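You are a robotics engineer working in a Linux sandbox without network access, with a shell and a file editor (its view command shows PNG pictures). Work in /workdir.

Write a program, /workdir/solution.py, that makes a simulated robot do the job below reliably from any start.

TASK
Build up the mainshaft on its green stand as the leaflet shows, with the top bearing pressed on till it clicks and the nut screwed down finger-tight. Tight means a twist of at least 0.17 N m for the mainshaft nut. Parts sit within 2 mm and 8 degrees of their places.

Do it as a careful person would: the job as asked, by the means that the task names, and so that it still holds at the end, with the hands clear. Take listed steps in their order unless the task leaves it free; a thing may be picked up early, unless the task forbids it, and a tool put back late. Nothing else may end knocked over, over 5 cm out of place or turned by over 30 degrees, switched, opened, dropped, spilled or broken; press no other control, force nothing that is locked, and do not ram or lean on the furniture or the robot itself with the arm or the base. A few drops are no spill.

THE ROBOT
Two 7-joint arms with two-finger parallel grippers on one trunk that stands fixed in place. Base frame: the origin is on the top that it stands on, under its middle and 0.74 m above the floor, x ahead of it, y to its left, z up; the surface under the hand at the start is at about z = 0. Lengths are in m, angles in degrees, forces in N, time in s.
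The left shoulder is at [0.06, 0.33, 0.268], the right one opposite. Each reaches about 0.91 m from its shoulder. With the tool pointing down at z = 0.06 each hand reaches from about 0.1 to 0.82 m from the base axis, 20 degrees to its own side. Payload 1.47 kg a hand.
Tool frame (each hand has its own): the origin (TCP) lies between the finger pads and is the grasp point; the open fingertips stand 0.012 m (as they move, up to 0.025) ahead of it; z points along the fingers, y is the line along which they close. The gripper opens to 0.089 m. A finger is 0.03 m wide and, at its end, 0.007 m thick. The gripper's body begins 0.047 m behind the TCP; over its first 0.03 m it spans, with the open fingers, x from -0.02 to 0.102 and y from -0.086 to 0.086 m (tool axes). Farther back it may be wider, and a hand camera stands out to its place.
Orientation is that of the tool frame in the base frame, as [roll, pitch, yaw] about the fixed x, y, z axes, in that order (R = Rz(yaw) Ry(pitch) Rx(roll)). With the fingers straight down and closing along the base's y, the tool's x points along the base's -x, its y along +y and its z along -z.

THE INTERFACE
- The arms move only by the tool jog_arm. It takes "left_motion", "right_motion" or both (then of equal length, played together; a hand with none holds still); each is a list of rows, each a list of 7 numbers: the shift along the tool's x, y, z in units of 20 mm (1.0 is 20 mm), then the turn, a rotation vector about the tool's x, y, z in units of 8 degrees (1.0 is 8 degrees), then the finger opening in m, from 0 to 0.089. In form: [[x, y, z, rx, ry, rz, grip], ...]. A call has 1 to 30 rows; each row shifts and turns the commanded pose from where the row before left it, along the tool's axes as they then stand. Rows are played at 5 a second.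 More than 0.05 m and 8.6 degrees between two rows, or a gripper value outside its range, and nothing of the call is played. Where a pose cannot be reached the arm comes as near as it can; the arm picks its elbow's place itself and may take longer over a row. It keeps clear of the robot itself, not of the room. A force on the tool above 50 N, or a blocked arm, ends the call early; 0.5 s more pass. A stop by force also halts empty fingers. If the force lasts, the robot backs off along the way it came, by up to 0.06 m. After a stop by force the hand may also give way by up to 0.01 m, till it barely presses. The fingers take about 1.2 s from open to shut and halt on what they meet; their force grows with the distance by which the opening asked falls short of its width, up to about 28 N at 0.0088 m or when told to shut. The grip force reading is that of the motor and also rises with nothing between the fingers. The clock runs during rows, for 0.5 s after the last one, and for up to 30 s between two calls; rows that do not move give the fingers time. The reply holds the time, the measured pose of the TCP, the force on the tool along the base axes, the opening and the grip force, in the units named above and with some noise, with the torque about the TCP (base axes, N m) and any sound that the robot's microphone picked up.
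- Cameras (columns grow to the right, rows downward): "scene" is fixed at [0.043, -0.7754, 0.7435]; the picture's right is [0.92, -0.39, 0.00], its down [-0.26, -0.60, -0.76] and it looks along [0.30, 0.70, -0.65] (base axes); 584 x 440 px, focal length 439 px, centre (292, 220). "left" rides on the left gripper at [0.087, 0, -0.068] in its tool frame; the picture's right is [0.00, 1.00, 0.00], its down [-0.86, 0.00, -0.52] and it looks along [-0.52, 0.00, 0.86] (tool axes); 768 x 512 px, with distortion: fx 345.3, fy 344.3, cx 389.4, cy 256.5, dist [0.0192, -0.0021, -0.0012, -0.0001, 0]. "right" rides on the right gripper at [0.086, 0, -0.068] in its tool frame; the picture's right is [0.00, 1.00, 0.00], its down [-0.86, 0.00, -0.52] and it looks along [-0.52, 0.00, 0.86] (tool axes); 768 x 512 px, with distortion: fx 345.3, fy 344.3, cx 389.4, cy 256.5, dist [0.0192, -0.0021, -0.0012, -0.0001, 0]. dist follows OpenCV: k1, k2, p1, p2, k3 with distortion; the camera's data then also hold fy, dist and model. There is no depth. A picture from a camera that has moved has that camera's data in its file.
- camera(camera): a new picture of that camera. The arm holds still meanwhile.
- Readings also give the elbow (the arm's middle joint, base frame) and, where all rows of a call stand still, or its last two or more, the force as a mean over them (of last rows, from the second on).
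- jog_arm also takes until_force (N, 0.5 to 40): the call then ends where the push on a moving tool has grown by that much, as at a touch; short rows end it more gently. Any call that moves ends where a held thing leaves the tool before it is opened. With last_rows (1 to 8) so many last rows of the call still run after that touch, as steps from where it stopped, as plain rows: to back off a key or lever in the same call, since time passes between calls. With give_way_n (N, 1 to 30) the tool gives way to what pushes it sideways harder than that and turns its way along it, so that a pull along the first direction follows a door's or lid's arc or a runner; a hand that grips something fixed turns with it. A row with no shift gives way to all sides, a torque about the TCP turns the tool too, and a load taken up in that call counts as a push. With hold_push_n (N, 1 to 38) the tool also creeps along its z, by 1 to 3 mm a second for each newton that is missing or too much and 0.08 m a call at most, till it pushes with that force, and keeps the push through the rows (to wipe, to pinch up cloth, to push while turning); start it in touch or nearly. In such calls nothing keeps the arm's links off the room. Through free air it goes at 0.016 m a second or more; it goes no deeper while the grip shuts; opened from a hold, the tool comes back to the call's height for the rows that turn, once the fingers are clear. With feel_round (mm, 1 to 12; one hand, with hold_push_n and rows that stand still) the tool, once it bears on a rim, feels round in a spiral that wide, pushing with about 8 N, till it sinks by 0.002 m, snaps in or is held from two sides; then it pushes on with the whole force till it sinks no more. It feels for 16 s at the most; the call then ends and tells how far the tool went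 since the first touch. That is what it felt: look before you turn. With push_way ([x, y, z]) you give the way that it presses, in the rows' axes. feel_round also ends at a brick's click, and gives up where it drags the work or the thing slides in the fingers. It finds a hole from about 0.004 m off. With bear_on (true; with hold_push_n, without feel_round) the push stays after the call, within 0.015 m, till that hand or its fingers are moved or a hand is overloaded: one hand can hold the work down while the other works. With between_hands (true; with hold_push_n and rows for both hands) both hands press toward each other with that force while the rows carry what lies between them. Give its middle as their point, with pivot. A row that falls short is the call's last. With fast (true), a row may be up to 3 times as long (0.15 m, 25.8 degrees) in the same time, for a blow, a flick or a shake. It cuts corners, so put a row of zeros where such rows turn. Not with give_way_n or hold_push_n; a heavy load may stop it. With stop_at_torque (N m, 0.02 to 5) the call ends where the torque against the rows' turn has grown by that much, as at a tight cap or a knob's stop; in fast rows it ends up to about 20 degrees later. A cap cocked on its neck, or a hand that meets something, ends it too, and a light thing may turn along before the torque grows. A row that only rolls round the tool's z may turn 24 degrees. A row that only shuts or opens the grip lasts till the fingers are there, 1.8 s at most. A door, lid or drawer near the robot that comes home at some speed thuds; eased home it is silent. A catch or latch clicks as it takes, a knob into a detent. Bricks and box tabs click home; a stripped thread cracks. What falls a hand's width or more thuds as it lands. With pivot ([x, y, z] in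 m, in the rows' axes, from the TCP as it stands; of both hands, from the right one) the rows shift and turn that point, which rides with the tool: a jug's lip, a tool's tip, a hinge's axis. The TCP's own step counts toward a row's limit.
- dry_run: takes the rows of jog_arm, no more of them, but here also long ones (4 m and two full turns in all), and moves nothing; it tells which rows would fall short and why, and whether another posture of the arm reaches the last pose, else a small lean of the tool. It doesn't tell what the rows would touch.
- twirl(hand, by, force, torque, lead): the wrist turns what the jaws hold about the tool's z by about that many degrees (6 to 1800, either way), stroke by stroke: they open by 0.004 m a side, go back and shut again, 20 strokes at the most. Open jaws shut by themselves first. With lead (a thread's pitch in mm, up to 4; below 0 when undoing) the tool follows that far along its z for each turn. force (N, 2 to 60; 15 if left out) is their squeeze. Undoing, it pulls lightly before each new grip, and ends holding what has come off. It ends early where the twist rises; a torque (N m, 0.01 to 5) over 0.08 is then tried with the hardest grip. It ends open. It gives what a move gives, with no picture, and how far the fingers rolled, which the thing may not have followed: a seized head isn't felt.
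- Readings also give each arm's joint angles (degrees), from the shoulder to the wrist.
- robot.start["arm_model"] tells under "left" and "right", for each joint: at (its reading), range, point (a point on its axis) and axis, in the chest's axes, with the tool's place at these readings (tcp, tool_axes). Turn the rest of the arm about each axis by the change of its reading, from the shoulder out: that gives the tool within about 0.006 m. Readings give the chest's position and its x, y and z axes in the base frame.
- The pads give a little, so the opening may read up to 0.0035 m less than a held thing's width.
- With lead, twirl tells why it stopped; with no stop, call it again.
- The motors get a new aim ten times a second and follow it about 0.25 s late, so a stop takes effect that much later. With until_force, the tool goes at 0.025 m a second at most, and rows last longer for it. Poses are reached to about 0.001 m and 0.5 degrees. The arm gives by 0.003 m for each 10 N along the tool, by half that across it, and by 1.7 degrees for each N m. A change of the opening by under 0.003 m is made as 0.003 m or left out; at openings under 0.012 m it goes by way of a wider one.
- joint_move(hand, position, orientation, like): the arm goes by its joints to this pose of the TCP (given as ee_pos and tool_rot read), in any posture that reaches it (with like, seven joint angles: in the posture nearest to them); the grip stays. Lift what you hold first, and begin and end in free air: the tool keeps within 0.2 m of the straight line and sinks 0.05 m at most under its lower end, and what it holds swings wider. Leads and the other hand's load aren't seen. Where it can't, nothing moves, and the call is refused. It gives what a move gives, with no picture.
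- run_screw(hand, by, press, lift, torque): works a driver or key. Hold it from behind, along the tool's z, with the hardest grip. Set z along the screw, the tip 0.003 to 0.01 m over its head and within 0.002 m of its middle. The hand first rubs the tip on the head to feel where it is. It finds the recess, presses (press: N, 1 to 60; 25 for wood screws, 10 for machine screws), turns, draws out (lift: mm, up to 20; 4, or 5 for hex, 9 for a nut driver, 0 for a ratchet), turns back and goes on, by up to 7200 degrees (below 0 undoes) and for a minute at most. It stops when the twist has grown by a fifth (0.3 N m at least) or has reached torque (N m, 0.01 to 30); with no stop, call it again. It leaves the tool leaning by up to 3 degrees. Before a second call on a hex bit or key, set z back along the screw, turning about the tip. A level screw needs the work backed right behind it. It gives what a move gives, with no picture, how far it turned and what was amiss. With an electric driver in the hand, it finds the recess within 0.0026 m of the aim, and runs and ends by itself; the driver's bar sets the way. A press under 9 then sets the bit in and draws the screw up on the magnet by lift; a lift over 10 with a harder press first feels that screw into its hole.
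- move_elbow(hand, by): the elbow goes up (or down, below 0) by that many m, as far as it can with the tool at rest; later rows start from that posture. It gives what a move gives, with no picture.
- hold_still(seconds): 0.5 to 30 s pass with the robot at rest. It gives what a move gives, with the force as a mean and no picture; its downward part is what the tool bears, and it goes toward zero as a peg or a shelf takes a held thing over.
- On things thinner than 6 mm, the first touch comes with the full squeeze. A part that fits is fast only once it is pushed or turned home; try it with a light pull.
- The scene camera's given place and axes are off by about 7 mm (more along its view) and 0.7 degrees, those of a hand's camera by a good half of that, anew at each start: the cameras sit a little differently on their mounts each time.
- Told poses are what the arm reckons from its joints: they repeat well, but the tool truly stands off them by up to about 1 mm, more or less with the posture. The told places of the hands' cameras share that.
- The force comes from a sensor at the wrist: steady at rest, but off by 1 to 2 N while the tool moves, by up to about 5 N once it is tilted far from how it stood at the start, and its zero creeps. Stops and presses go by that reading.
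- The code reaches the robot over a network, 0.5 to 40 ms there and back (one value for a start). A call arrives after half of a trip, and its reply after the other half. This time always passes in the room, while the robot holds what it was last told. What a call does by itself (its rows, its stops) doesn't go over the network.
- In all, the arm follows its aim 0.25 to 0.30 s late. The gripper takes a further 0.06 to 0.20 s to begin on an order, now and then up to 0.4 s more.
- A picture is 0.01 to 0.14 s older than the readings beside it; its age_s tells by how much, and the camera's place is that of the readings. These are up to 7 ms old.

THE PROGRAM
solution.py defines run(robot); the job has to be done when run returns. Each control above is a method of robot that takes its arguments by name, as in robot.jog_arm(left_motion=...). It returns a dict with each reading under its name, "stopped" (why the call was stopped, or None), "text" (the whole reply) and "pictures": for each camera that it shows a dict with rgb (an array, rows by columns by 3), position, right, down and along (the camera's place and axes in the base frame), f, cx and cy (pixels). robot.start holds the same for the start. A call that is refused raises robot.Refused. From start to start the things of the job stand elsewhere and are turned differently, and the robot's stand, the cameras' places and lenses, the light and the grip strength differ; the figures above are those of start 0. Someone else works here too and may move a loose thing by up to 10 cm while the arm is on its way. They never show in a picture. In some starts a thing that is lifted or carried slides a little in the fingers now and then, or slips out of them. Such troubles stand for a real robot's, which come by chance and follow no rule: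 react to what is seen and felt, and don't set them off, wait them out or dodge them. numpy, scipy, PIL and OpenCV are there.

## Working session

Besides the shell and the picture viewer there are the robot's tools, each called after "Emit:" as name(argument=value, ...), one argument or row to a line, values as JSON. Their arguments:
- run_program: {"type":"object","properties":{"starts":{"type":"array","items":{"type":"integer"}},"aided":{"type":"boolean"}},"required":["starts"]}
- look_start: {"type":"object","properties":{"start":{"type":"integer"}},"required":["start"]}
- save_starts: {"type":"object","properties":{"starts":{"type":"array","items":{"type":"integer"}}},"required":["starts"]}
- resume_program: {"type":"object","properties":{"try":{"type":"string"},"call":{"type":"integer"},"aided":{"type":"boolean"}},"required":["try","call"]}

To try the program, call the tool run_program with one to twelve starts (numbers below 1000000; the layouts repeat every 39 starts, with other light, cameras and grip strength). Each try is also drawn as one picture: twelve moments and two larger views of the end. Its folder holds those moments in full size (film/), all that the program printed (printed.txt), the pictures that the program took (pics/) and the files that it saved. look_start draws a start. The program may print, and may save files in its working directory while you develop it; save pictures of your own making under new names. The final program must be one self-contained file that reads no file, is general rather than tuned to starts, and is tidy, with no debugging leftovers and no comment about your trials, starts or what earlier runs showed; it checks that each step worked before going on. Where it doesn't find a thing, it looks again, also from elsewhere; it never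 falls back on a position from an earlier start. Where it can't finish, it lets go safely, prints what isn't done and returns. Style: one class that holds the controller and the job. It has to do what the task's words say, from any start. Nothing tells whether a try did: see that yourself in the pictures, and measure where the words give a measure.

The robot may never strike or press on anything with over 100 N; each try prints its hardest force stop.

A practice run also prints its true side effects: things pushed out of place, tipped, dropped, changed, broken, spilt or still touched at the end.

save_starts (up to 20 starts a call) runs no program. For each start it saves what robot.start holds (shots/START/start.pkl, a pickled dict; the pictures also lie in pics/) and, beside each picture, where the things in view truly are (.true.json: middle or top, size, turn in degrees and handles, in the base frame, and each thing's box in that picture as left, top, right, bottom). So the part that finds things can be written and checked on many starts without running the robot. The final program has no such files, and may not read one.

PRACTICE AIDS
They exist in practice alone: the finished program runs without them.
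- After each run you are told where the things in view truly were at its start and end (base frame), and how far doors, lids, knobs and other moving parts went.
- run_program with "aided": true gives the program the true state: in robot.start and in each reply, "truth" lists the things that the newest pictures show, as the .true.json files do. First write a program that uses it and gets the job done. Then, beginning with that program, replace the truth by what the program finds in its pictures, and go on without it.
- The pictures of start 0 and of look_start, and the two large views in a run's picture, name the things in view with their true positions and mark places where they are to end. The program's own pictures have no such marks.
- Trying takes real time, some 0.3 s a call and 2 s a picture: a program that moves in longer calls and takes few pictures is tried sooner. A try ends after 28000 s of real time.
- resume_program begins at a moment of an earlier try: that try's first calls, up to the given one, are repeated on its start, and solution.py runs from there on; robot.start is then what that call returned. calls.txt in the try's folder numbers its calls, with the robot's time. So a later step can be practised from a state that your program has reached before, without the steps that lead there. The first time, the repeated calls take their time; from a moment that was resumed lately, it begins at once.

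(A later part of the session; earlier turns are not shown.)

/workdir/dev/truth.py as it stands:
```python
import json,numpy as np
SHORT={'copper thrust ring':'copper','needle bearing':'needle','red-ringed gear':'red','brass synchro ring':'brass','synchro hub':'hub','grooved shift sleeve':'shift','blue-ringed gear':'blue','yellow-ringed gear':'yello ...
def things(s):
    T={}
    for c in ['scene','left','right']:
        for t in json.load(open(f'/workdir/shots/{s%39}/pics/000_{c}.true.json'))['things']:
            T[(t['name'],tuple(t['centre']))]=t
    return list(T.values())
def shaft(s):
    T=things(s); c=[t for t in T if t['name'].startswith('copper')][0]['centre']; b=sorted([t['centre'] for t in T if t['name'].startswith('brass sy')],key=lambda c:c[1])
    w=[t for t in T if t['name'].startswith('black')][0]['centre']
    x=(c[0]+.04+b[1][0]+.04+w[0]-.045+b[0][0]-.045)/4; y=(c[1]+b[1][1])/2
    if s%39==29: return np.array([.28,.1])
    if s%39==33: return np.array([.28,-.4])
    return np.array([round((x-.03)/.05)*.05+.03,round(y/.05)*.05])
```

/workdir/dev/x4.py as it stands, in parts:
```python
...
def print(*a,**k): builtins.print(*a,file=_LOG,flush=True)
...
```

```bash
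cd /workdir; cat src/e_job*
```

```text
    # ------------------------------------------------------------ handling parts

    def way_in(self, plan):
        """The posture at which a plan is entered: its start, or one farther back where that is close by the stand."""
        hand, backs = plan.hand, plan.back + np.arange(0, 0.16, 0.03)
        places, axes = plan.place + backs[:, None] * plan.way, np.tile(plan.axes, (len(backs), 1, 1))
        balls, radii = self.hand_balls(hand, places, axes, self.arms[hand].opening)
        room = np.minimum((self.post_distance(balls, self.stand_posts()) - radii).min(axis=1), 0.02)
        q, valid = self.solve(hand, places, axes, np.tile(plan.hover, (len(backs), 1)))
        best = np.argmax(room - np.cumsum(~valid | (self.clearance(hand, q, plan.opening) < 0.003)))
        return q[best] if best else plan.hover

    def go_to(self, plans, purpose):
        """Takes a hand to the start of the first of these plans that works, and returns that plan."""
        tried = []
        for plan in plans:
            hand = plan.hand
            if len(tried) < 12 and all(old.hand != hand or np.abs(plan.hover - old.hover).max() > 25
                                       or abs(plan.axes[2, 0] - old.axes[2, 0]) > 0.1 for old in tried):
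                tried.append(plan)
                other, entry = HANDS[hand == "left"], self.way_in(plan)
                there = (self.arms[other].held is not None or self.park(other)) and self.travel(hand, entry)
                self.arms[hand].way_out = None
                self.check_hold(hand)
                if there and self.can_follow(hand, self.rows(hand, plan.place, plan.axes, plan.opening, 0.01)):
                    self.arms[hand].way_out = self.arms[hand].aim
                    if entry is not plan.hover:
                        print("far entry", entry.round())  # DEBUG
                        opening = plan.opening if self.arms[hand].held is None else None
                        self.move(hand, opening=opening)
                        self.move(hand, plan.place + plan.back * plan.way, plan.axes, stride=0.02)
                    return plan
                print("no way", there, hand, plan.hover.round())  # DEBUG
        raise RuntimeError(f"no way was found to {purpose}")

    def withdraw(self, hand):
        """Takes the hand straight back to where it came in from."""
        arm = self.arms[hand]
        if arm.way_out is not None:
            self.move(hand, arm.way_out[0], stride=0.025)
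            arm.way_out = None

    def holds(self, hand):
        """Whether the fingers are shut on something as wide as the held part."""
        width = KINDS[self.arms[hand].held.kind].width
        return self.state[hand + "_grasp_force"] > 10 and abs(self.state[hand + "_gripper_width"] - width) < 0.0045

    def check_hold(self, hand):
        held = self.arms[hand].held
        if held is not None and not self.holds(hand):
            raise RuntimeError(f"the {KINDS[held.kind].name} slipped out of the fingers")

    def let_go(self, hand, spare=0.012):
        arm = self.arms[hand]
        self.move(hand, opening=KINDS[arm.held.kind].width + spare)
        arm.held = None

    def approach(self, plan, part):
        """Closes in on a part under the camera's eye; returns the grasp, or None where the plan no longer fits."""
        kind = KINDS[part.kind]
        for back, doubts in ((0.035, (0.002, 0.004, 0.006, 0.009, 0.009)), (0.012, (0.001, 0.002, 0.004))):
            before = part.centre
            self.sight(plan.hand, part, doubts)
            pose = self.grasp_pose(part, plan.yaw, plan.pitch, plan.spare)
            if (pose is None or np.linalg.norm(part.centre - before) > 1.2 * doubts[-1] + 0.001
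                    or np.linalg.norm(pose.place - plan.place) > 0.008 or np.abs(pose.axes - plan.axes).max() > 0.15):
                return None
            above = pose.place + (back + kind.height - kind.hold) * plan.way
            if not self.move(plan.hand, above, pose.axes, plan.opening, stride=0.025):
                return None
        return pose

    def close_on(self, hand, part, pose):
        """Feels its way down round the part and shuts the fingers; tells whether they hold it."""
        kind, arm = KINDS[part.kind], self.arms[hand]
        growth = self.tip_reach(kind.width) - self.tip_reach(arm.opening)
        flat = self.thin(part) and self.lowest(part) < self.ground_height(part.centre[None])[0] + 0.003
        if not self.move(hand, pose.place - flat * (growth + 0.004) * UP, stride=0.01, until_force=5):
            self.report("touch %.1f" % (1000 * (arm.aim[0][2] - pose.place[2])), hand)  # DEBUG
            if self.pose(hand)[0][2] > pose.place[2] + 0.004:
                return False
            self.move(hand, arm.aim[0] + (growth + 0.0005) * UP)
        self.move(hand, opening=kind.width - 0.012)
        place, axes = self.pose(hand)
        axis = self.unit(axes.T @ part.axis * (1, 0, 1))
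        flipped = axis[2] > 0.36 * axis[0]
        arm.held = Record(kind=UPTURNED.get(part.kind, part.kind) if flipped else part.kind,
                          centre=axes.T @ (part.centre - place) * (1, 0, 1),
                          axis=-axis if flipped else axis, mark=axes.T @ part.mark)
        self.report("closed", hand)  # DEBUG
        return self.holds(hand)

    def take(self, part):
        """Picks a part up from the bench; returns the hand that holds it."""
        name, missed = KINDS[part.kind].name, []
        for _ in range(5):
            plans = self.grasp_plans(part) or self.make_room(part)
            plans.sort(key=lambda plan: plan.cost + sum(abs(plan.axes[:, 1] @ way) > 0.95 for way in missed))
            plan = self.go_to(plans, "the " + name)
            hand, arm = plan.hand, self.arms[plan.hand]
            print("plan", hand, plan.yaw, plan.pitch, plan.spare, round(plan.cost, 2), plan.hover.round())  # DEBUG
            pose = self.approach(plan, part)
            if (pose and self.close_on(hand, part, pose)
                    and self.move(hand, arm.aim[0] + 0.02 * plan.way, stride=0.01) and self.holds(hand)):
                self.parts = [other for other in self.parts if other is not part]
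                self.withdraw(hand)
                self.check_hold(hand)
                return hand
            if arm.held is not None:
                print(f"The grip on the {name} did not hold.")
                self.move(hand, pose.place, stride=0.01, until_force=3)
                self.let_go(hand, plan.spare)
            missed += [pose.axes[:, 1]] if pose else []
            self.withdraw(hand)
        self.refuted.append((part.kind, part.centre))
        raise RuntimeError(f"the {name} could not be picked up")

    def make_room(self, part):
        """Moves a part's nearest neighbours away till the fingers can get at it; returns the ways to take it."""
        def gap(other):
            widths = KINDS[part.kind].width + KINDS[other.kind].width
            return np.linalg.norm((other.centre - part.centre)[:2]) - widths / 2

        for other in sorted(self.parts, key=gap):
            if other is not part and gap(other) < 0.03 and self.grasp_plans(other):
                self.put_down(self.take(other))
                if plans := self.grasp_plans(part):
                    return plans
        self.refuted.append((part.kind, part.centre))
        return []

    def put_down(self, hand):
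        """Stands the held part on a bare place from which it can be taken to the shaft."""
        arm, held = self.arms[hand], self.arms[hand].held
        kind = KINDS[held.kind]
        pitch = np.degrees(np.arctan2(-held.axis[0], -held.axis[2]))
        spots = self.bare[self.post_distance(self.bare, self.part_posts()) > 0.035]
        detour = (np.linalg.norm((spots - arm.aim[0])[:, :2], axis=1)
                  + 2 * np.abs(np.linalg.norm(spots[:, :2] - self.stand, axis=1) - 0.2))
        for spot in spots[np.argsort(detour)]:
            part = Record(kind=held.kind, centre=np.r_[spot[:2], self.ground_height(spot[None])[0] + kind.height / 2],
                          axis=UP, mark=AHEAD, score=1.0)
            poses = [Record(place=part.centre + 0.008 * UP - axes @ held.centre, axes=axes, cost=0.0)
                     for axes in (self.down(yaw, np.clip(pitch, -60, 22)) for yaw in range(0, 360, 20))]
            self.free_ahead = 0.0
            plans = self.reach_plans(hand, poses, kind.width + 0.012, wrists=(0, -70, 70), way=UP)
            if plans and plans[0].cost < 1.5 and any(plan.pitch == 0 and plan.cost < 1.2
                                                     for plan in self.grasp_plans(part)
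                                                     if self.arms[plan.hand].over_shaft):
                break
        else:
            raise RuntimeError(f"there is no room to put the {kind.name} down")
        plan = self.go_to(plans, f"put the {kind.name} down")
        self.move(hand, plan.place + 0.015 * UP, plan.axes, stride=0.02)
        self.move(hand, plan.place - 0.014 * UP, stride=0.002, until_force=3)
        self.report("put down pitch %.0f" % pitch, hand)  # DEBUG
        self.move(hand, arm.aim[0] + 0.001 * UP)
        flat = arm.aim[1] @ (0, 1, 0)
        part.mark = self.unit(np.cross(flat, UP))
        self.let_go(hand)
        self.withdraw(hand)
        self.parts.append(part)

    def turn_over(self, giver):
        """Passes the held part to the other hand, which takes it crosswise from its other side; returns that hand."""
        taker, held = HANDS[giver == "left"], self.arms[giver].held
        name, way = self.upright(held.kind), self.arms[taker].side * LEFT
        kind, lay, middle = KINDS[name], self.swing(UP, way), np.array([0.3, 0.0, 0.42])
        search = dict(swivels=(0, -30, 30), wrists=(-90, 90))
        poses = [Record(place=middle + lay @ pose.place, axes=lay @ pose.axes, cost=0.0)
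                 for pose in self.level_poses(held, np.zeros(3), range(0, 360, 30))]
        offer = self.go_to(self.reach_plans(giver, poses, kind.width, back=0.0, way=way, **search),
                           f"turn the {kind.name} over")
        across, spare = np.cross(way, offer.axes[:, 1]), 0.026
        place = middle + (kind.height / 2 - kind.hold - self.tip_reach(kind.width)) * way
        poses = [Record(place=place, axes=np.c_[np.cross(y, way), y, way], cost=0.0) for y in (across, -across)]
        plan = self.go_to(self.reach_plans(taker, poses, WIDE, back=0.13, way=-way, **search),
                          f"take the {kind.name} over")
        self.check_hold(giver)
        self.move(taker, place - 0.04 * way, opening=kind.width + spare)
        self.move(taker, place, stride=0.01, until_force=5)
        self.report("at handover", taker)  # DEBUG
        self.move(taker, opening=kind.width - 0.012)
        self.report("handed", taker)  # DEBUG
        self.arms[taker].held = Record(kind=name, centre=plan.axes.T @ (middle - self.pose(taker)[0]) * (1, 0, 1),
                                       axis=-UP, mark=LEFT)
        if not self.holds(taker):
            self.let_go(taker, spare)
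            self.withdraw(taker)
            raise RuntimeError(f"the {kind.name} could not be turned over")
        self.let_go(giver, spare)
        self.withdraw(taker)
        self.check_hold(taker)
        return taker

    # ------------------------------------------------------------ work at the shaft

    def on_shaft(self, hand, underside, axes=None):
        """Where the TCP stands when the held part is on the shaft with its underside at this height."""
        arm = self.arms[hand]
        axes = arm.aim[1] if axes is None else axes
        return np.r_[arm.shaft, underside + KINDS[arm.held.kind].height / 2] - axes @ arm.held.centre

    def underside(self, hand):
        """The height of the held part's underside."""
        place, axes = self.pose(hand)
        held = self.arms[hand].held
        return (place + axes @ held.centre)[2] - KINDS[held.kind].height / 2

    @staticmethod
    def deepest(held, seat):
        """The lowest height to which the palm lets a held part's underside go down the shaft."""
        lean, slope, depth = -held.axis[0], -held.axis[2], held.centre[2] + PALM
        if depth * lean - (0.02 + held.centre[0]) * slope > 0.016:
            return seat - 0.002
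        room = min((depth - 0.008 * abs(lean)) / slope - 0.004, 0.07)
        return max(seat - 0.002, SHAFT_TOP - room - KINDS[held.kind].height / 2)

    def hang_over_shaft(self, hand, seat):
        """Brings the held part over the shaft, level and centred; tells whether its hold allows that."""
        arm, held = self.arms[hand], self.arms[hand].held
        for _ in range(3):
            low = self.deepest(held, seat) + KINDS[held.kind].height / 2
            plans = self.shaft_plans(hand, held, low) if arm.over_shaft and -0.92 < held.axis[0] < 0.53 else []
            if not plans:
                return False
            self.go_to(plans, "the shaft")
            centre, axis = held.centre, held.axis
            self.measure_held(hand)
            if np.linalg.norm(held.centre - centre) < 0.005 and self.angle(held.axis, axis) < 5:
                break
        axes = self.swing(arm.aim[1] @ held.axis, UP) @ arm.aim[1]
        self.move_exactly(hand, self.on_shaft(hand, SHAFT_TOP + 0.004, axes), axes)
        self.check_hold(hand)
        return True

    def centre_by_touch(self, hand):
        """Touches the shaft's thread with four sides of the held part's bore, and takes the middle."""
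        arm, held = self.arms[hand], self.arms[hand].held
        play = min(ring[0] for ring in SHAPES[held.kind][0]) / 1000 - 0.008 - 0.0015 * (held.kind in SPLINED)
        if play < 0.002:
            return True
        if not self.move(hand, self.on_shaft(hand, 0.191), stride=0.005, until_force=4):
            return False
        across = arm.aim[1][:, 1]
        for way in (np.cross(across, UP), across):
            middle, touches = self.on_shaft(hand, 0.191), []
            for side in (way, -way):
                self.move(hand, middle + max(play - 0.003, 0) * side, stride=0.01)
                if self.move(hand, middle + (play + 0.005) * side, stride=0.0008, until_force=2.5):
                    return False
                self.check_hold(hand)
                touches.append((self.pose(hand)[0] - middle) @ way)
                self.report("gauge %.2f" % (touches[-1] * 1000), hand)  # DEBUG
            print("    GAUGE %s %s shift %.2f play %.2f/%.2f" % (held.kind, hand, 500 * sum(touches), 500 * (touches[0] - touches[1]), play * 1000))  # DEBUG
            arm.shaft = arm.shaft + 0.4 * np.mean(touches) * way[:2]
            held.centre = held.centre - 0.6 * np.mean(touches) * (arm.aim[1].T @ way)
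        self.move(hand, self.on_shaft(hand, 0.191), stride=0.01)
        return True

    def lower(self, hand, seat):
        """Lowers the held part as far as the palm allows, or till it touches; tells whether it is past all steps."""
        held = self.arms[hand].held
        deepest = self.deepest(held, seat)
        self.move(hand, self.on_shaft(hand, deepest), stride=0.0025, until_force=4)
        self.report(f"lower {deepest*1000:.1f} -> {self.underside(hand)*1000:.1f}", hand)  # DEBUG
        self.check_hold(hand)
        if deepest < 0.12:
            return self.underside(hand) < seat + 0.0045
        slack = 0.009 if held.kind == "washer" else 0.004
        return self.underside(hand) < max(CATCHES.get(held.kind, seat), SPLINE_TOP - 0.012) + slack

    def mesh_splines(self, hand, seat):
        """Feels at three angles how deep the part sinks on the pointed splines, and turns it to the gaps."""
        first, heights, gap = self.arms[hand].aim[1], [self.underside(hand)], 0.0
        for attempt, twist in enumerate((20, -20, 0, 3, -3)):
            if attempt == 2:
                gap = np.degrees(np.angle(-np.array(heights) @ np.exp(2j * np.pi * np.array([0, 1, -1]) / 3))) / 6
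            self.move(hand, self.on_shaft(hand, SPLINE_TOP + 0.004))
            axes = self.turn(UP, gap + twist) @ first
            self.move_exactly(hand, self.on_shaft(hand, SPLINE_TOP + 0.004, axes), axes)
            if self.lower(hand, seat):
                return True
            heights.append(self.underside(hand))
        return False

    def feel_in(self, hand, seat):
        """Lets the held part feel for the shaft's middle where it has caught on a step."""
        arm, height = self.arms[hand], self.underside(hand)
        self.push(hand, 4, 3, feel_round=3, push_way=(arm.aim[1].T @ -UP).tolist())
        self.report(f"felt -> {self.underside(hand)*1000:.1f}", hand)  # DEBUG
        self.check_hold(hand)
        if self.underside(hand) < height - 0.002:
            arm.held.centre += arm.aim[1].T @ ((self.on_shaft(hand, 0) - arm.aim[0]) * (1, 1, 0))
        return self.lower(hand, seat)

    def lead_down(self, hand, seat):
        """Leads the held part from over the shaft past its steps; tells whether it got there."""
        name, self.sounds = self.arms[hand].held.kind, ""
        if not self.centre_by_touch(hand):
            return False
        if seat <= SPLINE_TOP:
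            self.move_exactly(hand, self.on_shaft(hand, 0.19 if name == "bearing" else SPLINE_TOP + 0.003))
        self.peek(hand)  # DEBUG
        through = self.lower(hand, seat)
        for _ in range(2):
            if not through and name in SPLINED and self.underside(hand) < SPLINE_TOP + 0.005:
                through = self.mesh_splines(hand, seat)
            if not through:
                through = self.feel_in(hand, seat)
        if through and SHAPES[name][0][0][0] > 15:
            self.move_exactly(hand, self.on_shaft(hand, self.underside(hand)))
            self.peek(hand)  # DEBUG
        return through

    def slip_on(self, hand, seat):
        """Slips the held part onto the shaft, or else puts it down for a better hold."""
        if self.arms[hand].held.kind in UPTURNED.values():
            hand = self.turn_over(hand)
        for _ in range(3):
            if not self.hang_over_shaft(hand, seat):
                break
            if self.lead_down(hand, seat):
                self.on_the_shaft = True
                self.let_go(hand)
                self.withdraw(hand)
                return
            self.withdraw(hand)
        self.put_down(hand)

    def hand_at_shaft(self, opening):
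        """Brings an empty hand over the shaft with its fingers straight down, and returns it."""
        hands = sorted((hand for hand in HANDS if self.arms[hand].over_shaft), key=self.parked)
        plan = self.go_to([plan for hand in hands for plan in self.shaft_plans(hand, EMPTY, 0.185)[:20]], "the shaft")
        self.move_exactly(plan.hand, np.r_[self.arms[plan.hand].shaft, SHAFT_TOP + 0.035], plan.axes)
        self.move(plan.hand, opening=opening)
        return plan.hand

    def take_off(self, part):
        """Takes hold of a part that has stuck on the shaft and lifts it off; returns the hand, or None.

        Deep down the hand has to lean, so that the palm passes the shaft; it can then lead the part to its seat.
        """
        kind, done = KINDS[part.kind], STEPS[:len(STEPS) - len(self.needed)]
        floor = max([STEPS[0][1]] + [seat + top / 1000 for name, seat in done for _, outer, _, top in SHAPES[name][0]
                                     if outer / 1000 > kind.width / 2 - 0.0015])
        depth = min(kind.height / 2 + 0.003, 0.007)
        corner = np.r_[part.centre[:2], max(part.centre[2] - depth, floor + 0.0015)]
        opening, poses = min(kind.width + 0.026, WIDE), []
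        for yaw in range(0, 360, 15):
            for pitch in (0, 41, 47, 53):
                axes = self.down(yaw, pitch)
                lean = self.angle(part.axis, -axes[:, 2])
                if lean < 64:
                    place = corner - axes @ (0.014 * (pitch > 0), 0, self.tip_reach(kind.width))
                    cost = (pitch > 0) * (0.5 + abs(lean - 45) / 20) + 6 * abs(axes[:, 1] @ part.axis)
                    poses.append(Record(place=place, axes=axes, cost=cost))
        back = SHAFT_TOP + 0.03 - part.centre[2] + kind.height / 2
        plans = [plan for hand in HANDS if self.arms[hand].over_shaft
                 for plan in self.reach_plans(hand, poses, opening, part, (0, -30, 30), (0, -70, 70), back, way=UP)]
        plan = self.go_to(sorted(plans, key=lambda plan: plan.cost), f"the {kind.name} on the shaft")
        hand, arm = plan.hand, self.arms[plan.hand]
        print("take off", hand, (plan.axes.T @ part.axis).round(2), plan.axes[2, 0].round(2), round(plan.cost, 2), plan.hover.round())  # DEBUG
        self.move(hand, opening=opening)
        if (self.close_on(hand, part, plan)
                and self.move(hand, arm.way_out[0], stride=0.005, until_force=12) and self.holds(hand)):
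            self.on_the_shaft = False
            return hand
        if arm.held is not None:
            self.let_go(hand)
        self.withdraw(hand)
        return None

    def press_bearing(self):
        """Presses the bearing with both fingertips; tells whether it has clicked home."""
        hand = self.hand_at_shaft(0.023)
        arm = self.arms[hand]
        top = CATCHES["bearing"] + KINDS["bearing"].height + self.tip_reach(arm.opening)
        self.move(hand, np.r_[arm.shaft, top - 0.008], stride=0.005, until_force=5)
        self.report("on bearing", hand)  # DEBUG
        on_bearing = self.pose(hand)[0][2] < top + 0.004
        for force in (26, 33):
            if on_bearing and "snap" not in self.sounds:
                self.push(hand, force, 15)
                self.report("pressed", hand)  # DEBUG
        for _ in range(2):
            self.move(hand, arm.aim[0] + 0.008 * UP)
        self.withdraw(hand)
        return "snap" in self.sounds

    def tighten_nut(self, nut):
        """Screws the nut down; tells whether it has come tight."""
        kind = KINDS["nut"]
        hand = self.hand_at_shaft(kind.width + 0.014)
        arm = self.arms[hand]
        height = np.clip(nut.centre[2] - kind.height / 2, STEPS[-1][1], CATCHES["nut"]) + kind.hold
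        self.move(hand, np.r_[arm.shaft, height + self.tip_reach(kind.width)], stride=0.01, until_force=5)
        tight = False
        for _ in range(5):
            self.note(self.robot.twirl(hand=hand, by=1080, lead=NUT_PITCH, torque=NUT_TORQUE, force=20))
            self.report("twirl", hand)  # DEBUG
            tight = "torque" in (self.state["stopped"] or "")
            arm.aim = self.pose(hand)
            self.move(hand, opening=kind.width + 0.014)
            axes = self.chain(hand, np.r_[self.joints(hand)[:6], 0])[3][0]
            if tight or not self.move(hand, np.r_[arm.shaft, arm.aim[0][2]], self.swing(axes[:, 2], -UP) @ axes):
                break
        self.withdraw(hand)
        return tight

    def see_home(self, name, seat):
        """Makes sure that the part on the shaft has got to its seat; else takes it off and tries anew.

        A bearing that slides down to its seat but will not click there is upside down.
        """
        part = self.find_on_shaft(name, seat)
        seated = self.sits(part, CATCHES.get(name, seat))
        if seated and name in CATCHES:
            fast = self.press_bearing() if name == "bearing" else self.tighten_nut(part)
            part = self.find_on_shaft(name, seat)
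            if fast and not self.sits(part, seat):
                raise RuntimeError(f"the {KINDS[name].name} is not down on its seat")
            if fast:
                return True
        elif seated:
            return True
        print(f"The {KINDS[name].name} does not sit right and is taken off again.")
        hand = self.take_off(part)
        if hand is not None:
            self.slip_on(self.turn_over(hand) if seated and name == "bearing" else hand, seat)
        return False

    # ------------------------------------------------------------------- the job

    def fetch(self, name):
        """Picks up a part of this kind; returns the hand that holds it."""
        found = [part for part in self.parts if self.upright(part.kind) == name]
        if not found:
            raise RuntimeError(f"the {KINDS[name].name} was not found")
        return self.take(max(found, key=lambda part: part.score))

    def clear_stand(self):
        """Moves away parts that lie so near the shaft that the stack would hang over them."""
        for part in list(self.parts):
            if np.linalg.norm(part.centre[:2] - self.stand) < 0.075:
                self.put_down(self.take(part))

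    def do_step(self, name, seat):
        """Does one step of the leaflet, taking it up again where an earlier attempt broke off."""
        if not self.surveyed:
            self.survey()
        if self.on_the_shaft is None:
            least = 0.25 if self.lacks(name, self.parts) else 0.55
            self.on_the_shaft = bool(self.find_on_shaft(name, seat).score > least)
        if not self.stack_top and not self.on_the_shaft:
            self.clear_stand()
        for _ in range(6):
            if not self.on_the_shaft:
                self.slip_on(self.fetch(name), seat)
            if self.on_the_shaft and self.see_home(name, seat):
                self.stack_top, self.on_the_shaft = max(self.stack_top, seat + KINDS[name].height), False
                self.needed.remove(name)
                return
        raise RuntimeError(f"the {KINDS[name].name} does not go onto its seat")

    def recover(self):
        """Frees both hands safely after a mishap."""
        for hand, arm in self.arms.items():
            arm.aim = self.pose(hand)
            if arm.held is not None:
                aside = np.linalg.norm(arm.aim[0][:2] - self.stand)
                if self.holds(hand) and (aside > 0.03 or self.underside(hand) > SHAFT_TOP - 0.003):
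                    self.withdraw(hand)
                    with suppress(*self.failures):
                        self.put_down(hand)
            if arm.held is not None:
                if np.linalg.norm(self.pose(hand)[0][:2] - self.stand) < 0.06:
                    self.on_the_shaft = None
                elif self.holds(hand):
                    arm.way_out = arm.aim
                    self.move(hand, arm.aim[0] * (1, 1, 0), stride=0.01, until_force=3)
                self.let_go(hand)
            self.withdraw(hand)
        self.surveyed = bool(self.on_the_shaft)

    def build(self):
        """Goes through the leaflet's steps and folds the arms away."""
        while self.needed and self.mishaps < 7:
            name, seat = STEPS[-len(self.needed)]
            print("==", name, self.state["time"])  # DEBUG
            try:
                self.do_step(name, seat)
                self.mishaps = 0
            except self.failures as why:
                if not isinstance(why, RuntimeError): print(__import__("traceback").format_exc())  # DEBUG
                print(f"Mishap: {why}.")
                self.mishaps += 1
                self.recover()
        for hand in HANDS:
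            self.park(hand)
        if self.needed:
            print("Not done: " + ", ".join(KINDS[name].name for name in self.needed) + ".")
        else:
            print("The mainshaft is built up, with the bearing pressed home and the nut tight.")


def run(robot):
    MainshaftBuilder(robot).build()
```

```bash
cd /workdir; cat /tmp/l.py; echo ------; cat /tmp/k.py; echo -----; cat dev/ck.py; echo ------; cat dev/x4.py; echo -----; cat dev/x8_tail.py; ls runs | tail -30; ls shots | head -60 | tr '\n' ' '
```

```text
import sys,json,os; sys.path.insert(0,'/workdir/dev'); sys.path.insert(0,'/tmp')
from ck import *
import truth as TR
def lmap(self,view):
    points = self.grid((0.05, -0.65), (0.48, 0.4), 0.002, 0.01)
    rgb, seen = self.from_above(view, cv2.GaussianBlur(view.rgb.astype(np.float32), (0, 0), 1.2), points)
    seen[[0, -1]] = seen[:, [0, -1]] = False
    red, green, blue = np.moveaxis(rgb + 6, -1, 0)
    mask = ((green > 1.12 * red) & (green > 1.03 * blue)).astype(np.float32)
    inside, outside = mask * seen, np.maximum(mask, ~seen).astype(np.float32)
    def band(image, small, large):
        sums = [cv2.boxFilter(image, -1, (side, side), normalize=False, borderType=cv2.BORDER_REPLICATE) for side in (small, large)]
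        return (sums[1] - sums[0]) / (large ** 2 - small ** 2)
    return points,band(inside, 29, 49) - 2 * band(outside, 53, 63)
from k import view_of
seen=set(); rows=[]
for d in sorted(glob.glob('/workdir/runs/04[0-8]_*')+glob.glob('/workdir/runs/051_*')+glob.glob('/workdir/runs/03[0-9]_*')):
    s=int(d.split('start')[-1])
    if s in seen or not os.path.exists(d+'/pics/000_scene.png') or 'joint_move' not in open(d+'/calls.txt').readline(): continue
    seen.add(s); b=builder(s); S=TR.shaft(s); out=[]
    for f in sorted(glob.glob(d+'/pics/*.png'))[:4]:
        P,L=lmap(b,view_of(b,f)); near=np.linalg.norm(P[...,:2]-S,axis=-1)<0.03
        out+=[L[near].max(),L[~(np.linalg.norm(P[...,:2]-S,axis=-1)<0.08)].max()]
    rows.append((s,*out))
R=np.array(rows); np.set_printoptions(precision=2,suppress=True,linewidth=200)
for i,n in enumerate(('left','right','scene','first')):
    print(n,'true pct',np.percentile(R[:,1+2*i],[0,10,25,50,90]),'false pct',np.percentile(R[:,2+2*i],[50,90,97,100]))
print(len(R)); o=np.argsort(np.sort(R[:,1:7:2],axis=1)[:,-1]); print(R[o[:12]])
------
import sys,json,os; sys.path.insert(0,'/workdir/dev')
from ck import *
from show import sheet
import truth as TR
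def view_of(b,f):
    j=json.load(open(f[:-4]+'.json')); j=j.get('camera',j) if isinstance(j.get('camera'),dict) else j
    v=Record(hand=f.split('_')[-1][:-4],rgb=cv2.imread(f)[...,::-1].copy(),blockers=NOTHING,eye=np.array(j['position']),axes=np.array([j['right'],j['down'],j['along']]),focal=np.array([j['f'],j.get('fy',j['f'])]),centre=np.array([j['cx'],j['cy']]),dist=np.array(j.get('dist',[0]*5),float))
    return v
if __name__=='__main__':
    b=builder(1126); print(TR.shaft(1126)); ims=[]
    F=sorted(glob.glob('/workdir/runs/051_start1126/pics/*.png'))[:6]
    for f in F:
        v=view_of(b,f); print(f[-16:],b.green_plate(v)); ims.append(v.rgb)
    sheet(ims,3,scale=0.6)
-----
import glob
from offline import *
import builtins,__main__
__main__.Refused=Fake.Refused
def state(run,ck=None,survey=-1):
    s=int(run.split('start')[-1]); b=builder(s)
    d=pickle.load(open(sorted(glob.glob(f'/workdir/runs/{run}/ck_*{ck or ""}*.pkl'))[-1],'rb')); d.pop('failures',None)
    vars(b).update(d)
    b.arms={h:Record(**dict(a,held=a['held'] and Record(**a['held']))) for h,a in d['arms'].items()}; b.parts=[Record(**p) for p in d['parts']]; b.boards=[Record(**p) for p in d['boards']]
    L=pickle.load(open(f'/workdir/runs/{run}/log.pkl','rb'))
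    b.views=[Record(**v) for v in L['surveys'][survey]['views']] if L['surveys'] else []
    return b
def lay(kind,centre,yaw):
    a=np.array([np.cos(np.radians(yaw)),np.sin(np.radians(yaw)),0])
    return Record(kind=kind,centre=np.array(centre,float),axis=a,mark=np.cross(UP,a),score=1)
def drop_state(run,rnd):
    """state after round rnd's survey"""
    s=int(run.split('start')[-1]); b=builder(s)
    d=pickle.load(open(glob.glob(f'/workdir/runs/{run}/ck_*round{rnd}.pkl')[0],'rb')); d.pop('failures',None)
    vars(b).update(d)
    b.arms={h:Record(**dict(a,held=a['held'] and Record(**a['held']))) for h,a in d['arms'].items()}; b.parts=[Record(**p) for p in d['parts']]; b.boards=[Record(**p) for p in d['boards']]
    S=pickle.load(open(f'/workdir/runs/{run}/sv{rnd+1}.pkl','rb')); b.views=[Record(**v) for v in S['views']]; b.truth=[t for t in S['truth'] if t[1][2]>-0.01]
    b.refuted=[]; b.start_no=s
    return b
def first_survey(run):
    S=pickle.load(open(f'/workdir/runs/{run}/sv0.pkl','rb'))
    return [Record(**v) for v in S['views']],[Record(**p) for p in S['parts']],S['truth']
def cases(pat='047_*'):
    return [(r.split('/')[-1],k) for r in sorted(glob.glob('/workdir/runs/'+pat)) for k in range(3) if glob.glob(f'{r}/ck_*round{k}.pkl')]
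def crop(b,P,n=2,size=170,R=0.06,parts=()):
    out=[]
    for p in b.best_patches(b.views,np.array(P),0.042,n):
        v=p.view; c=b.project(v,np.array(P)); r=R*p.scale; k=size/(2*r)
        im=cv2.warpAffine(v.rgb,np.array([[k,0,size/2-k*c[0]],[0,k,size/2-k*c[1]]]),(size,size),flags=cv2.INTER_CUBIC)
        for part in parts:
            ax=b.axes_of(part); Q=b.outline(part.kind,(v.eye-part.centre)@ax,b.lies(part))[0]
            for q in b.project(v,part.centre+Q@ax.T): cv2.circle(im,tuple(np.round((q-c)*k+size/2).astype(int).tolist()),0,(255,0,255),1)
        out.append(im)
    return out
def prime(b,run):
    V,P,_=first_survey(run); b.first_look=Record(views=V,parts=P)
------


# ---- logged job
import pickle, time, builtins
_LOG=open('log.txt','w')
def print(*a,**k): builtins.print(*a,file=_LOG,flush=True)
np.set_printoptions(suppress=True,precision=1,linewidth=220)
class X(MainshaftBuilder):
    def report(s,tag,h):
        r=s.state; st=r['stopped']
        if st: st='TOUCH' if 'as much as was asked' in st else st
        ex=[l for l in r['text'].split('\n') if not any(l.startswith(k) for k in ('time','left_','right_','chest','left joints','right joints','stopped','hardest','stops so'))]
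        print(' ',tag,h[0],' '.join('%.1f'%(v*1000) for v in r[h+'_ee_pos']),st or '','F',r[h+'_force'],r[h+'_torque'][2],'w',r[h+'_gripper_width'],r[h+'_grasp_force'],ex or '')
    def peek(s,h):
        if 'truth' not in s.robot.start: return
        import sys,os; sys.path.insert(0,'/workdir/dev'); import truth as TR
        S=TR.shaft(int(os.getcwd().split('start')[-1])); held=s.arms[h].held; p,R=s.pose(h)
        T=[t for t in s.robot.camera(camera=h)['truth'] if TR.SHORT.get(t['name'])==held.kind and t['centre'][2]>0.06 and abs(t['centre'][2]-p[2])<0.05]
        for t in T:
            d=np.r_[np.array(t['centre'][:2])-S,t['centre'][2]-(p+R@held.centre)[2]]*1000
            print('     PEEK',held.kind,h[0],'off',d,'tool xy',(R.T@(d*(1,1,0)))[:2],'tilt',t['tilt'],'yaw',t['yaw'])
    def note(s,r):
        if r['stopped'] and 'as much as was asked' not in r['stopped']: print('  STOP',r['time'],r['stopped'])
        h=[l for l in r['text'].splitlines() if l.startswith('heard')]
        if h: print('  ',h,r['time'])
        return MainshaftBuilder.note(s,r)
    def report_fit(s,tag,f,p):
        v=p.view; c=s.project(v,f.centre); R=int(min(345*0.05/max((f.centre-v.eye)@v.axes[2],0.05),200))
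        lo=np.clip(c-R,0,(760,500)).astype(int); w=Record(**vars(v)); w.rgb=v.rgb[lo[1]:lo[1]+2*R,lo[0]:lo[0]+2*R].copy(); w.centre=v.centre-lo
        s.fits.append((tag,dict(vars(f)),dict(vars(w)),s.state['time']))
        print('  #%d'%(len(s.fits)-1),tag,f.kind,f.centre*1000,'tilt %.0f score %.2f'%(s.angle(f.axis,UP),f.score))
    def study(s):
        s.surveys.append(dict(views=[dict(vars(v)) for v in s.views],stand=s.stand,needed=list(s.needed),stack_top=s.stack_top,arms={h:dict(mount=a.mount,grey=a.grey,shaft=a.shaft,over_shaft=a.over_shaft) for h,a in s.arms.items()}))
        MainshaftBuilder.study(s)
        print('survey',len(s.views),'views',s.state['time'],{h:(a.over_shaft,a.mount*1000) for h,a in s.arms.items()},len(s.boards),'boards')
        print('  '+'; '.join('%s %.0f %.0f %.0f t%.0f %.2f'%(p.kind,*p.centre*1000,s.angle(p.axis,UP),p.score) for p in s.parts))
    def measure_held(s,h):
        held=s.arms[h].held; a,b=held.centre,held.axis
        MainshaftBuilder.measure_held(s,h)
        print('     held',a*1000,'->',held.centre*1000,'pitch %.1f -> %.1f'%tuple(np.degrees(np.arctan2(-v[0],-v[2])) for v in (b,held.axis)))
    def checkpoint(s,tag):
        d={k:v for k,v in vars(s).items() if k not in('robot','views','fits','surveys','dbg','state','first_look')}
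        d['arms']={h:dict(vars(a),held=a.held and vars(a.held)) for h,a in s.arms.items()}; d['parts']=[vars(p) for p in s.parts]; d['boards']=[vars(p) for p in s.boards]
        pickle.dump(d,open('ck_%07.1f_%s.pkl'%(s.state['time'],tag),'wb'))
    def do_step(s,name,seat):
        s.checkpoint('step_'+name); return MainshaftBuilder.do_step(s,name,seat)
    def lead_down(s,h,seat):
        s.checkpoint('lead_'+s.arms[h].held.kind); return MainshaftBuilder.lead_down(s,h,seat)
def restore(robot,f,cls=None):
    x=(cls or X).__new__(cls or X); d=pickle.load(open(f,'rb')); vars(x).update(d); x.robot=robot; x.state=robot.start; x.views=[]; x.fits=[]; x.surveys=[]
    x.arms={h:Record(**dict(a,held=a['held'] and Record(**a['held']))) for h,a in d['arms'].items()}; x.parts=[Record(**p) for p in d['parts']]; x.boards=[Record(**p) for p in d['boards']]
    return x
def run(robot):
    x=X(robot); x.fits=[]; x.surveys=[]; t0=time.time()
    try: x.build()
    finally:
        print('real',round(time.time()-t0),'sim',x.state['time'])
        pickle.dump(dict(fits=x.fits,surveys=x.surveys[:3]),open('log.pkl','wb'))
        builtins.print('needed',x.needed)
-----

import os
class D(X):
    def hang_over_shaft(s,h,seat):
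        arm=s.arms[h]; k=arm.held.kind
        chance={'nut':.75,'washer':.7,'bearing':.5,'needle':.3,'spacer':.3}.get(k,.15)
        if k not in s.dropped and arm.over_shaft and s.rng.random()<chance:
            plans=s.shaft_plans(h,arm.held,0.19); s.park(HANDS[h=='left'])
            way=s.route(h,plans[0].hover) if plans else None
            if way:
                pts=[s.joints(h)]+way; u=s.rng.uniform(0.05,1)*len(way); i=int(u)
                for q in pts[1:i+1]+[pts[i]+(u-i)*(pts[i+1]-pts[i])]: s.swing_to(h,q)
                s.move(h,opening=KINDS[k].width+0.012); s.note(s.robot.hold_still(seconds=1.0)); s.dropped.append(k); arm.way_out=None
                print('DROPPED',k,(s.pose(h)[0]-np.r_[s.stand,0])*1000)
                s.check_hold(h)
        s.dropped.append(k)
        return X.hang_over_shaft(s,h,seat)
    def study(s):
        t=time.time(); X.study(s); print('  study %.0fs'%(time.time()-t))
        s.surveys[-1].update(parts=[dict(vars(p)) for p in s.parts],boards=[vars(p) for p in s.boards],refuted=list(s.refuted),time=s.state['time'])
        pickle.dump(s.surveys[-1],open('sv%d.pkl'%(len(s.surveys)-1),'wb')); s.surveys[-1]=None
def run(robot):
    x=D(robot); x.fits=[]; x.surveys=[]; x.dropped=[]; x.rng=np.random.default_rng(int(os.getcwd().split('start')[-1])); t0=time.time()
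    try: x.build()
    finally:
        print('real',round(time.time()-t0),'sim',x.state['time'],'needed',x.needed)
        pickle.dump(dict(fits=x.fits,surveys=[]),open('log.pkl','wb'))
        builtins.print('needed',x.needed)
042_start192
042_start194
043_start180
044_start181
045_start180
046_start181
047_start1001
047_start1005
047_start1010
047_start1014
047_start1019
047_start1023
047_start1028
047_start1033
048_start1001
048_start1005
048_start1010
048_start1014
048_start1019
048_start1023
048_start1028
048_start1033
049_start1001
050_start1001
051_start1101
051_start1106
051_start1111
051_start1116
051_start1121
051_start1126
0 1 10 11 12 13 14 15 16 17 18 19 2 20 21 22 23 24 25 26 27 28 29 3 30 31 32 33 34 35 36 37 38 39 4 5 6 7 8 9 
```

```bash
cd /workdir; cat shots/34/pics/*scene*.true.json 2>/dev/null | head -c 6000; ls shots/34 shots/34/pics; cat start0/pics/000_scene.json
```

```text
{"time_s": 0.0, "things": [{"name": "copper thrust ring", "centre": [0.264, -0.536, 0.019], "size": [0.042, 0.042, 0.004], "yaw": -93.0, "tilt": 0, "foot_top_z": [0.017, 0.021], "box": [328, 313, 350, 330]}, {"name": "needle bearing", "centre": [0.316, -0.317, 0.022], "size": [0.031, 0.031, 0.026], "yaw": 75.0, "tilt": 0, "foot_top_z": [0.009, 0.035], "box": [334, 239, 339, 255]}, {"name": "red-ringed gear", "centre": [0.41, -0.377, 0.013], "size": [0.057, 0.057, 0.026], "yaw": 156.0, "tilt": 0, "foot_top_z": [0.0, 0.026], "box": [366, 251, 394, 274]}, {"name": "brass synchro ring", "centre": [0.24, -0.28, 0.02], "size": [0.05, 0.05, 0.006], "yaw": -57.0, "tilt": 0, "foot_top_z": [0.017, 0.023], "box": [285, 235, 307, 251]}, {"name": "synchro hub", "centre": [0.173, -0.457, 0.009], "size": [0.045, 0.045, 0.018], "yaw": -177.0, "tilt": 0, "foot_top_z": [0.0, 0.018], "box": [273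, 294, 296, 316]}, {"name": "grooved shift sleeve", "centre": [0.256, -0.153, 0.021], "size": [0.06, 0.06, 0.024], "yaw": 87.0, "tilt": 0, "foot_top_z": [0.009, 0.033], "box": [278, 201, 302, 222]}, {"name": "brass synchro ring", "centre": [0.345, -0.626, 0.02], "size": [0.05, 0.05, 0.006], "yaw": -27.0, "tilt": 0, "foot_top_z": [0.017, 0.023], "box": [382, 337, 411, 362]}, {"name": "needle bearing", "centre": [0.227, -0.636, 0.022], "size": [0.031, 0.031, 0.026], "yaw": 86.0, "tilt": 0, "foot_top_z": [0.009, 0.035], "box": [327, 354, 345, 377]}, {"name": "blue-ringed gear", "centre": [0.437, -0.705, 0.022], "size": [0.052, 0.052, 0.025], "yaw": -164.0, "tilt": 0, "foot_top_z": [0.009, 0.034], "box": [448, 357, 482, 389]}, {"name": "distance sleeve", "centre": [0.458, -0.186, 0.012], "size": [0.034, 0.034, 0.012], "yaw": 133.0, "tilt": 24, "foot_top_z": [-0.003, 0.027], "box": [364, 205, 378, 216]}, {"name": "green-ringed gear", "centre": [0.454, -0.458, 0.008], "size": [0.04, 0.04, 0.015], "yaw": -127.0, "tilt": 0, "foot_top_z": [0.0, 0.015], "box": [403, 274, 424, 293]}, {"name": "black lock washer", "centre": [0.325, -0.11, 0.019], "size": [0.031, 0.031, 0.003], "yaw": 53.0, "tilt": 0, "foot_top_z": [0.017, 0.02], "box": [306, 195, 318, 203]}, {"name": "mainshaft bearing", "centre": [0.052, -0.626, 0.007], "size": [0.047, 0.047, 0.014], "yaw": -19.0, "tilt": 0, "foot_top_z": [0.0, 0.014], "box": [223, 372, 251, 399]}, {"name": "mainshaft nut", "centre": [0.372, -0.277, 0.016], "size": [0.024, 0.028, 0.013], "yaw": -169.0, "tilt": 0, "foot_top_z": [0.009, 0.022], "box": [345, 230, 355, 241]}, {"name": "flange nut", "centre": [0.29, 0.124, 0.082], "size": [0.021, 0.021, 0.012], "yaw": -90.0, "tilt": 0, "foot_top_z": [0.076, 0.088]}, {"name": "pump gear", "centre": [0.26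, 0.01, 0.036], "size": [0.042, 0.04, 0.056], "yaw": -90.0, "tilt": 0, "foot_top_z": [0.008, 0.064], "box": [271, 168, 286, 180]}]}shots/34:
pics
start.pkl

shots/34/pics:
000_left.json
000_left.png
000_left.true.json
000_right.json
000_right.png
000_right.true.json
000_scene.json
000_scene.png
000_scene.true.json
{"position": [0.043, -0.7754, 0.7435], "right": [0.9194, -0.3933, 0.0], "down": [-0.2559, -0.5982, -0.7594], "along": [0.2987, 0.6982, -0.6506], "f": 439.4, "cx": 292.0, "cy": 220.0, "age_s": 0.061}
```

```bash
cd /workdir; cat dev/ed.py; cat > /tmp/m.py <<'EOF'
import sys; sys.path.insert(0,'/workdir/dev')
import truth as TR, numpy as np
S=np.array([TR.shaft(s) for s in range(39)]); print(S.min(0),S.max(0)); print(np.round(S*1000).astype(int).tolist())
EOF
python /tmp/m.py; python /tmp/l.py
```

```text
def sub(f,a,b):
    f='/workdir/src/'+f+'.py'; s=open(f).read(); assert s.count(a)==1,(f,a,s.count(a)); open(f,'w').write(s.replace(a,b))
def between(f,a,b,new):
    f='/workdir/src/'+f+'.py'; s=open(f).read(); i=s.index(a); j=s.index(b,i); open(f,'w').write(s[:i]+new+s[j:])
[ 0.23 -0.4 ] [0.28 0.1 ]
[[280, 0], [280, 0], [280, 100], [280, -100], [280, -100], [230, -50], [280, 100], [230, -50], [280, -100], [230, -350], [280, 50], [280, 0], [280, 0], [280, -100], [280, 100], [280, -100], [280, -100], [280, 0], [280, -100], [230, -50], [280, 0], [280, 100], [280, -200], [280, -50], [280, 50], [280, 0], [230, 50], [280, 0], [230, -250], [280, 100], [280, 0], [280, -100], [280, 0], [280, -400], [280, -400], [280, 0], [280, -50], [280, -100], [280, -100]]
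left true pct [-1.25 -0.68 -0.27  0.17  0.77] false pct [0.05 0.13 0.47 0.6 ]
right true pct [-0.98 -0.38 -0.25  0.14  0.81] false pct [0.1  0.14 0.16 0.67]
scene true pct [0.29 0.67 0.75 0.8  0.86] false pct [0.14 0.19 0.3  0.57]
first true pct [0.59 0.71 0.75 0.77 0.81] false pct [0.1  0.12 0.13 0.64]
74
[[ 144.      0.51    0.03   -0.12    0.04    0.58    0.      0.69    0.09]
 [ 183.      0.58    0.03    0.2     0.04    0.62    0.12    0.73    0.1 ]
 [1010.      0.32    0.1    -0.01    0.13    0.66    0.09    0.77    0.06]
 [ 191.      0.41    0.12   -0.1     0.11    0.67    0.12    0.75    0.05]
 [ 187.     -0.18    0.11    0.12    0.09    0.69    0.11    0.76    0.08]
 [ 178.     -0.31    0.02   -0.07    0.1     0.7     0.13    0.73    0.05]
 [ 149.      0.3     0.     -0.15    0.04    0.72    0.11    0.76    0.08]
 [ 159.     -0.28    0.12    0.73    0.14    0.72    0.18    0.7     0.12]
 [ 142.      0.73    0.07   -0.18    0.05    0.67    0.09    0.75    0.03]
 [ 136.     -0.57    0.12   -0.28    0.14    0.73    0.16    0.81    0.1 ]
 [ 184.     -1.04    0.08    0.74    0.09    0.39    0.15    0.73    0.1 ]
 [ 122.     -0.57    0.12   -0.68    0.13    0.74    0.15    0.78    0.12]]
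```

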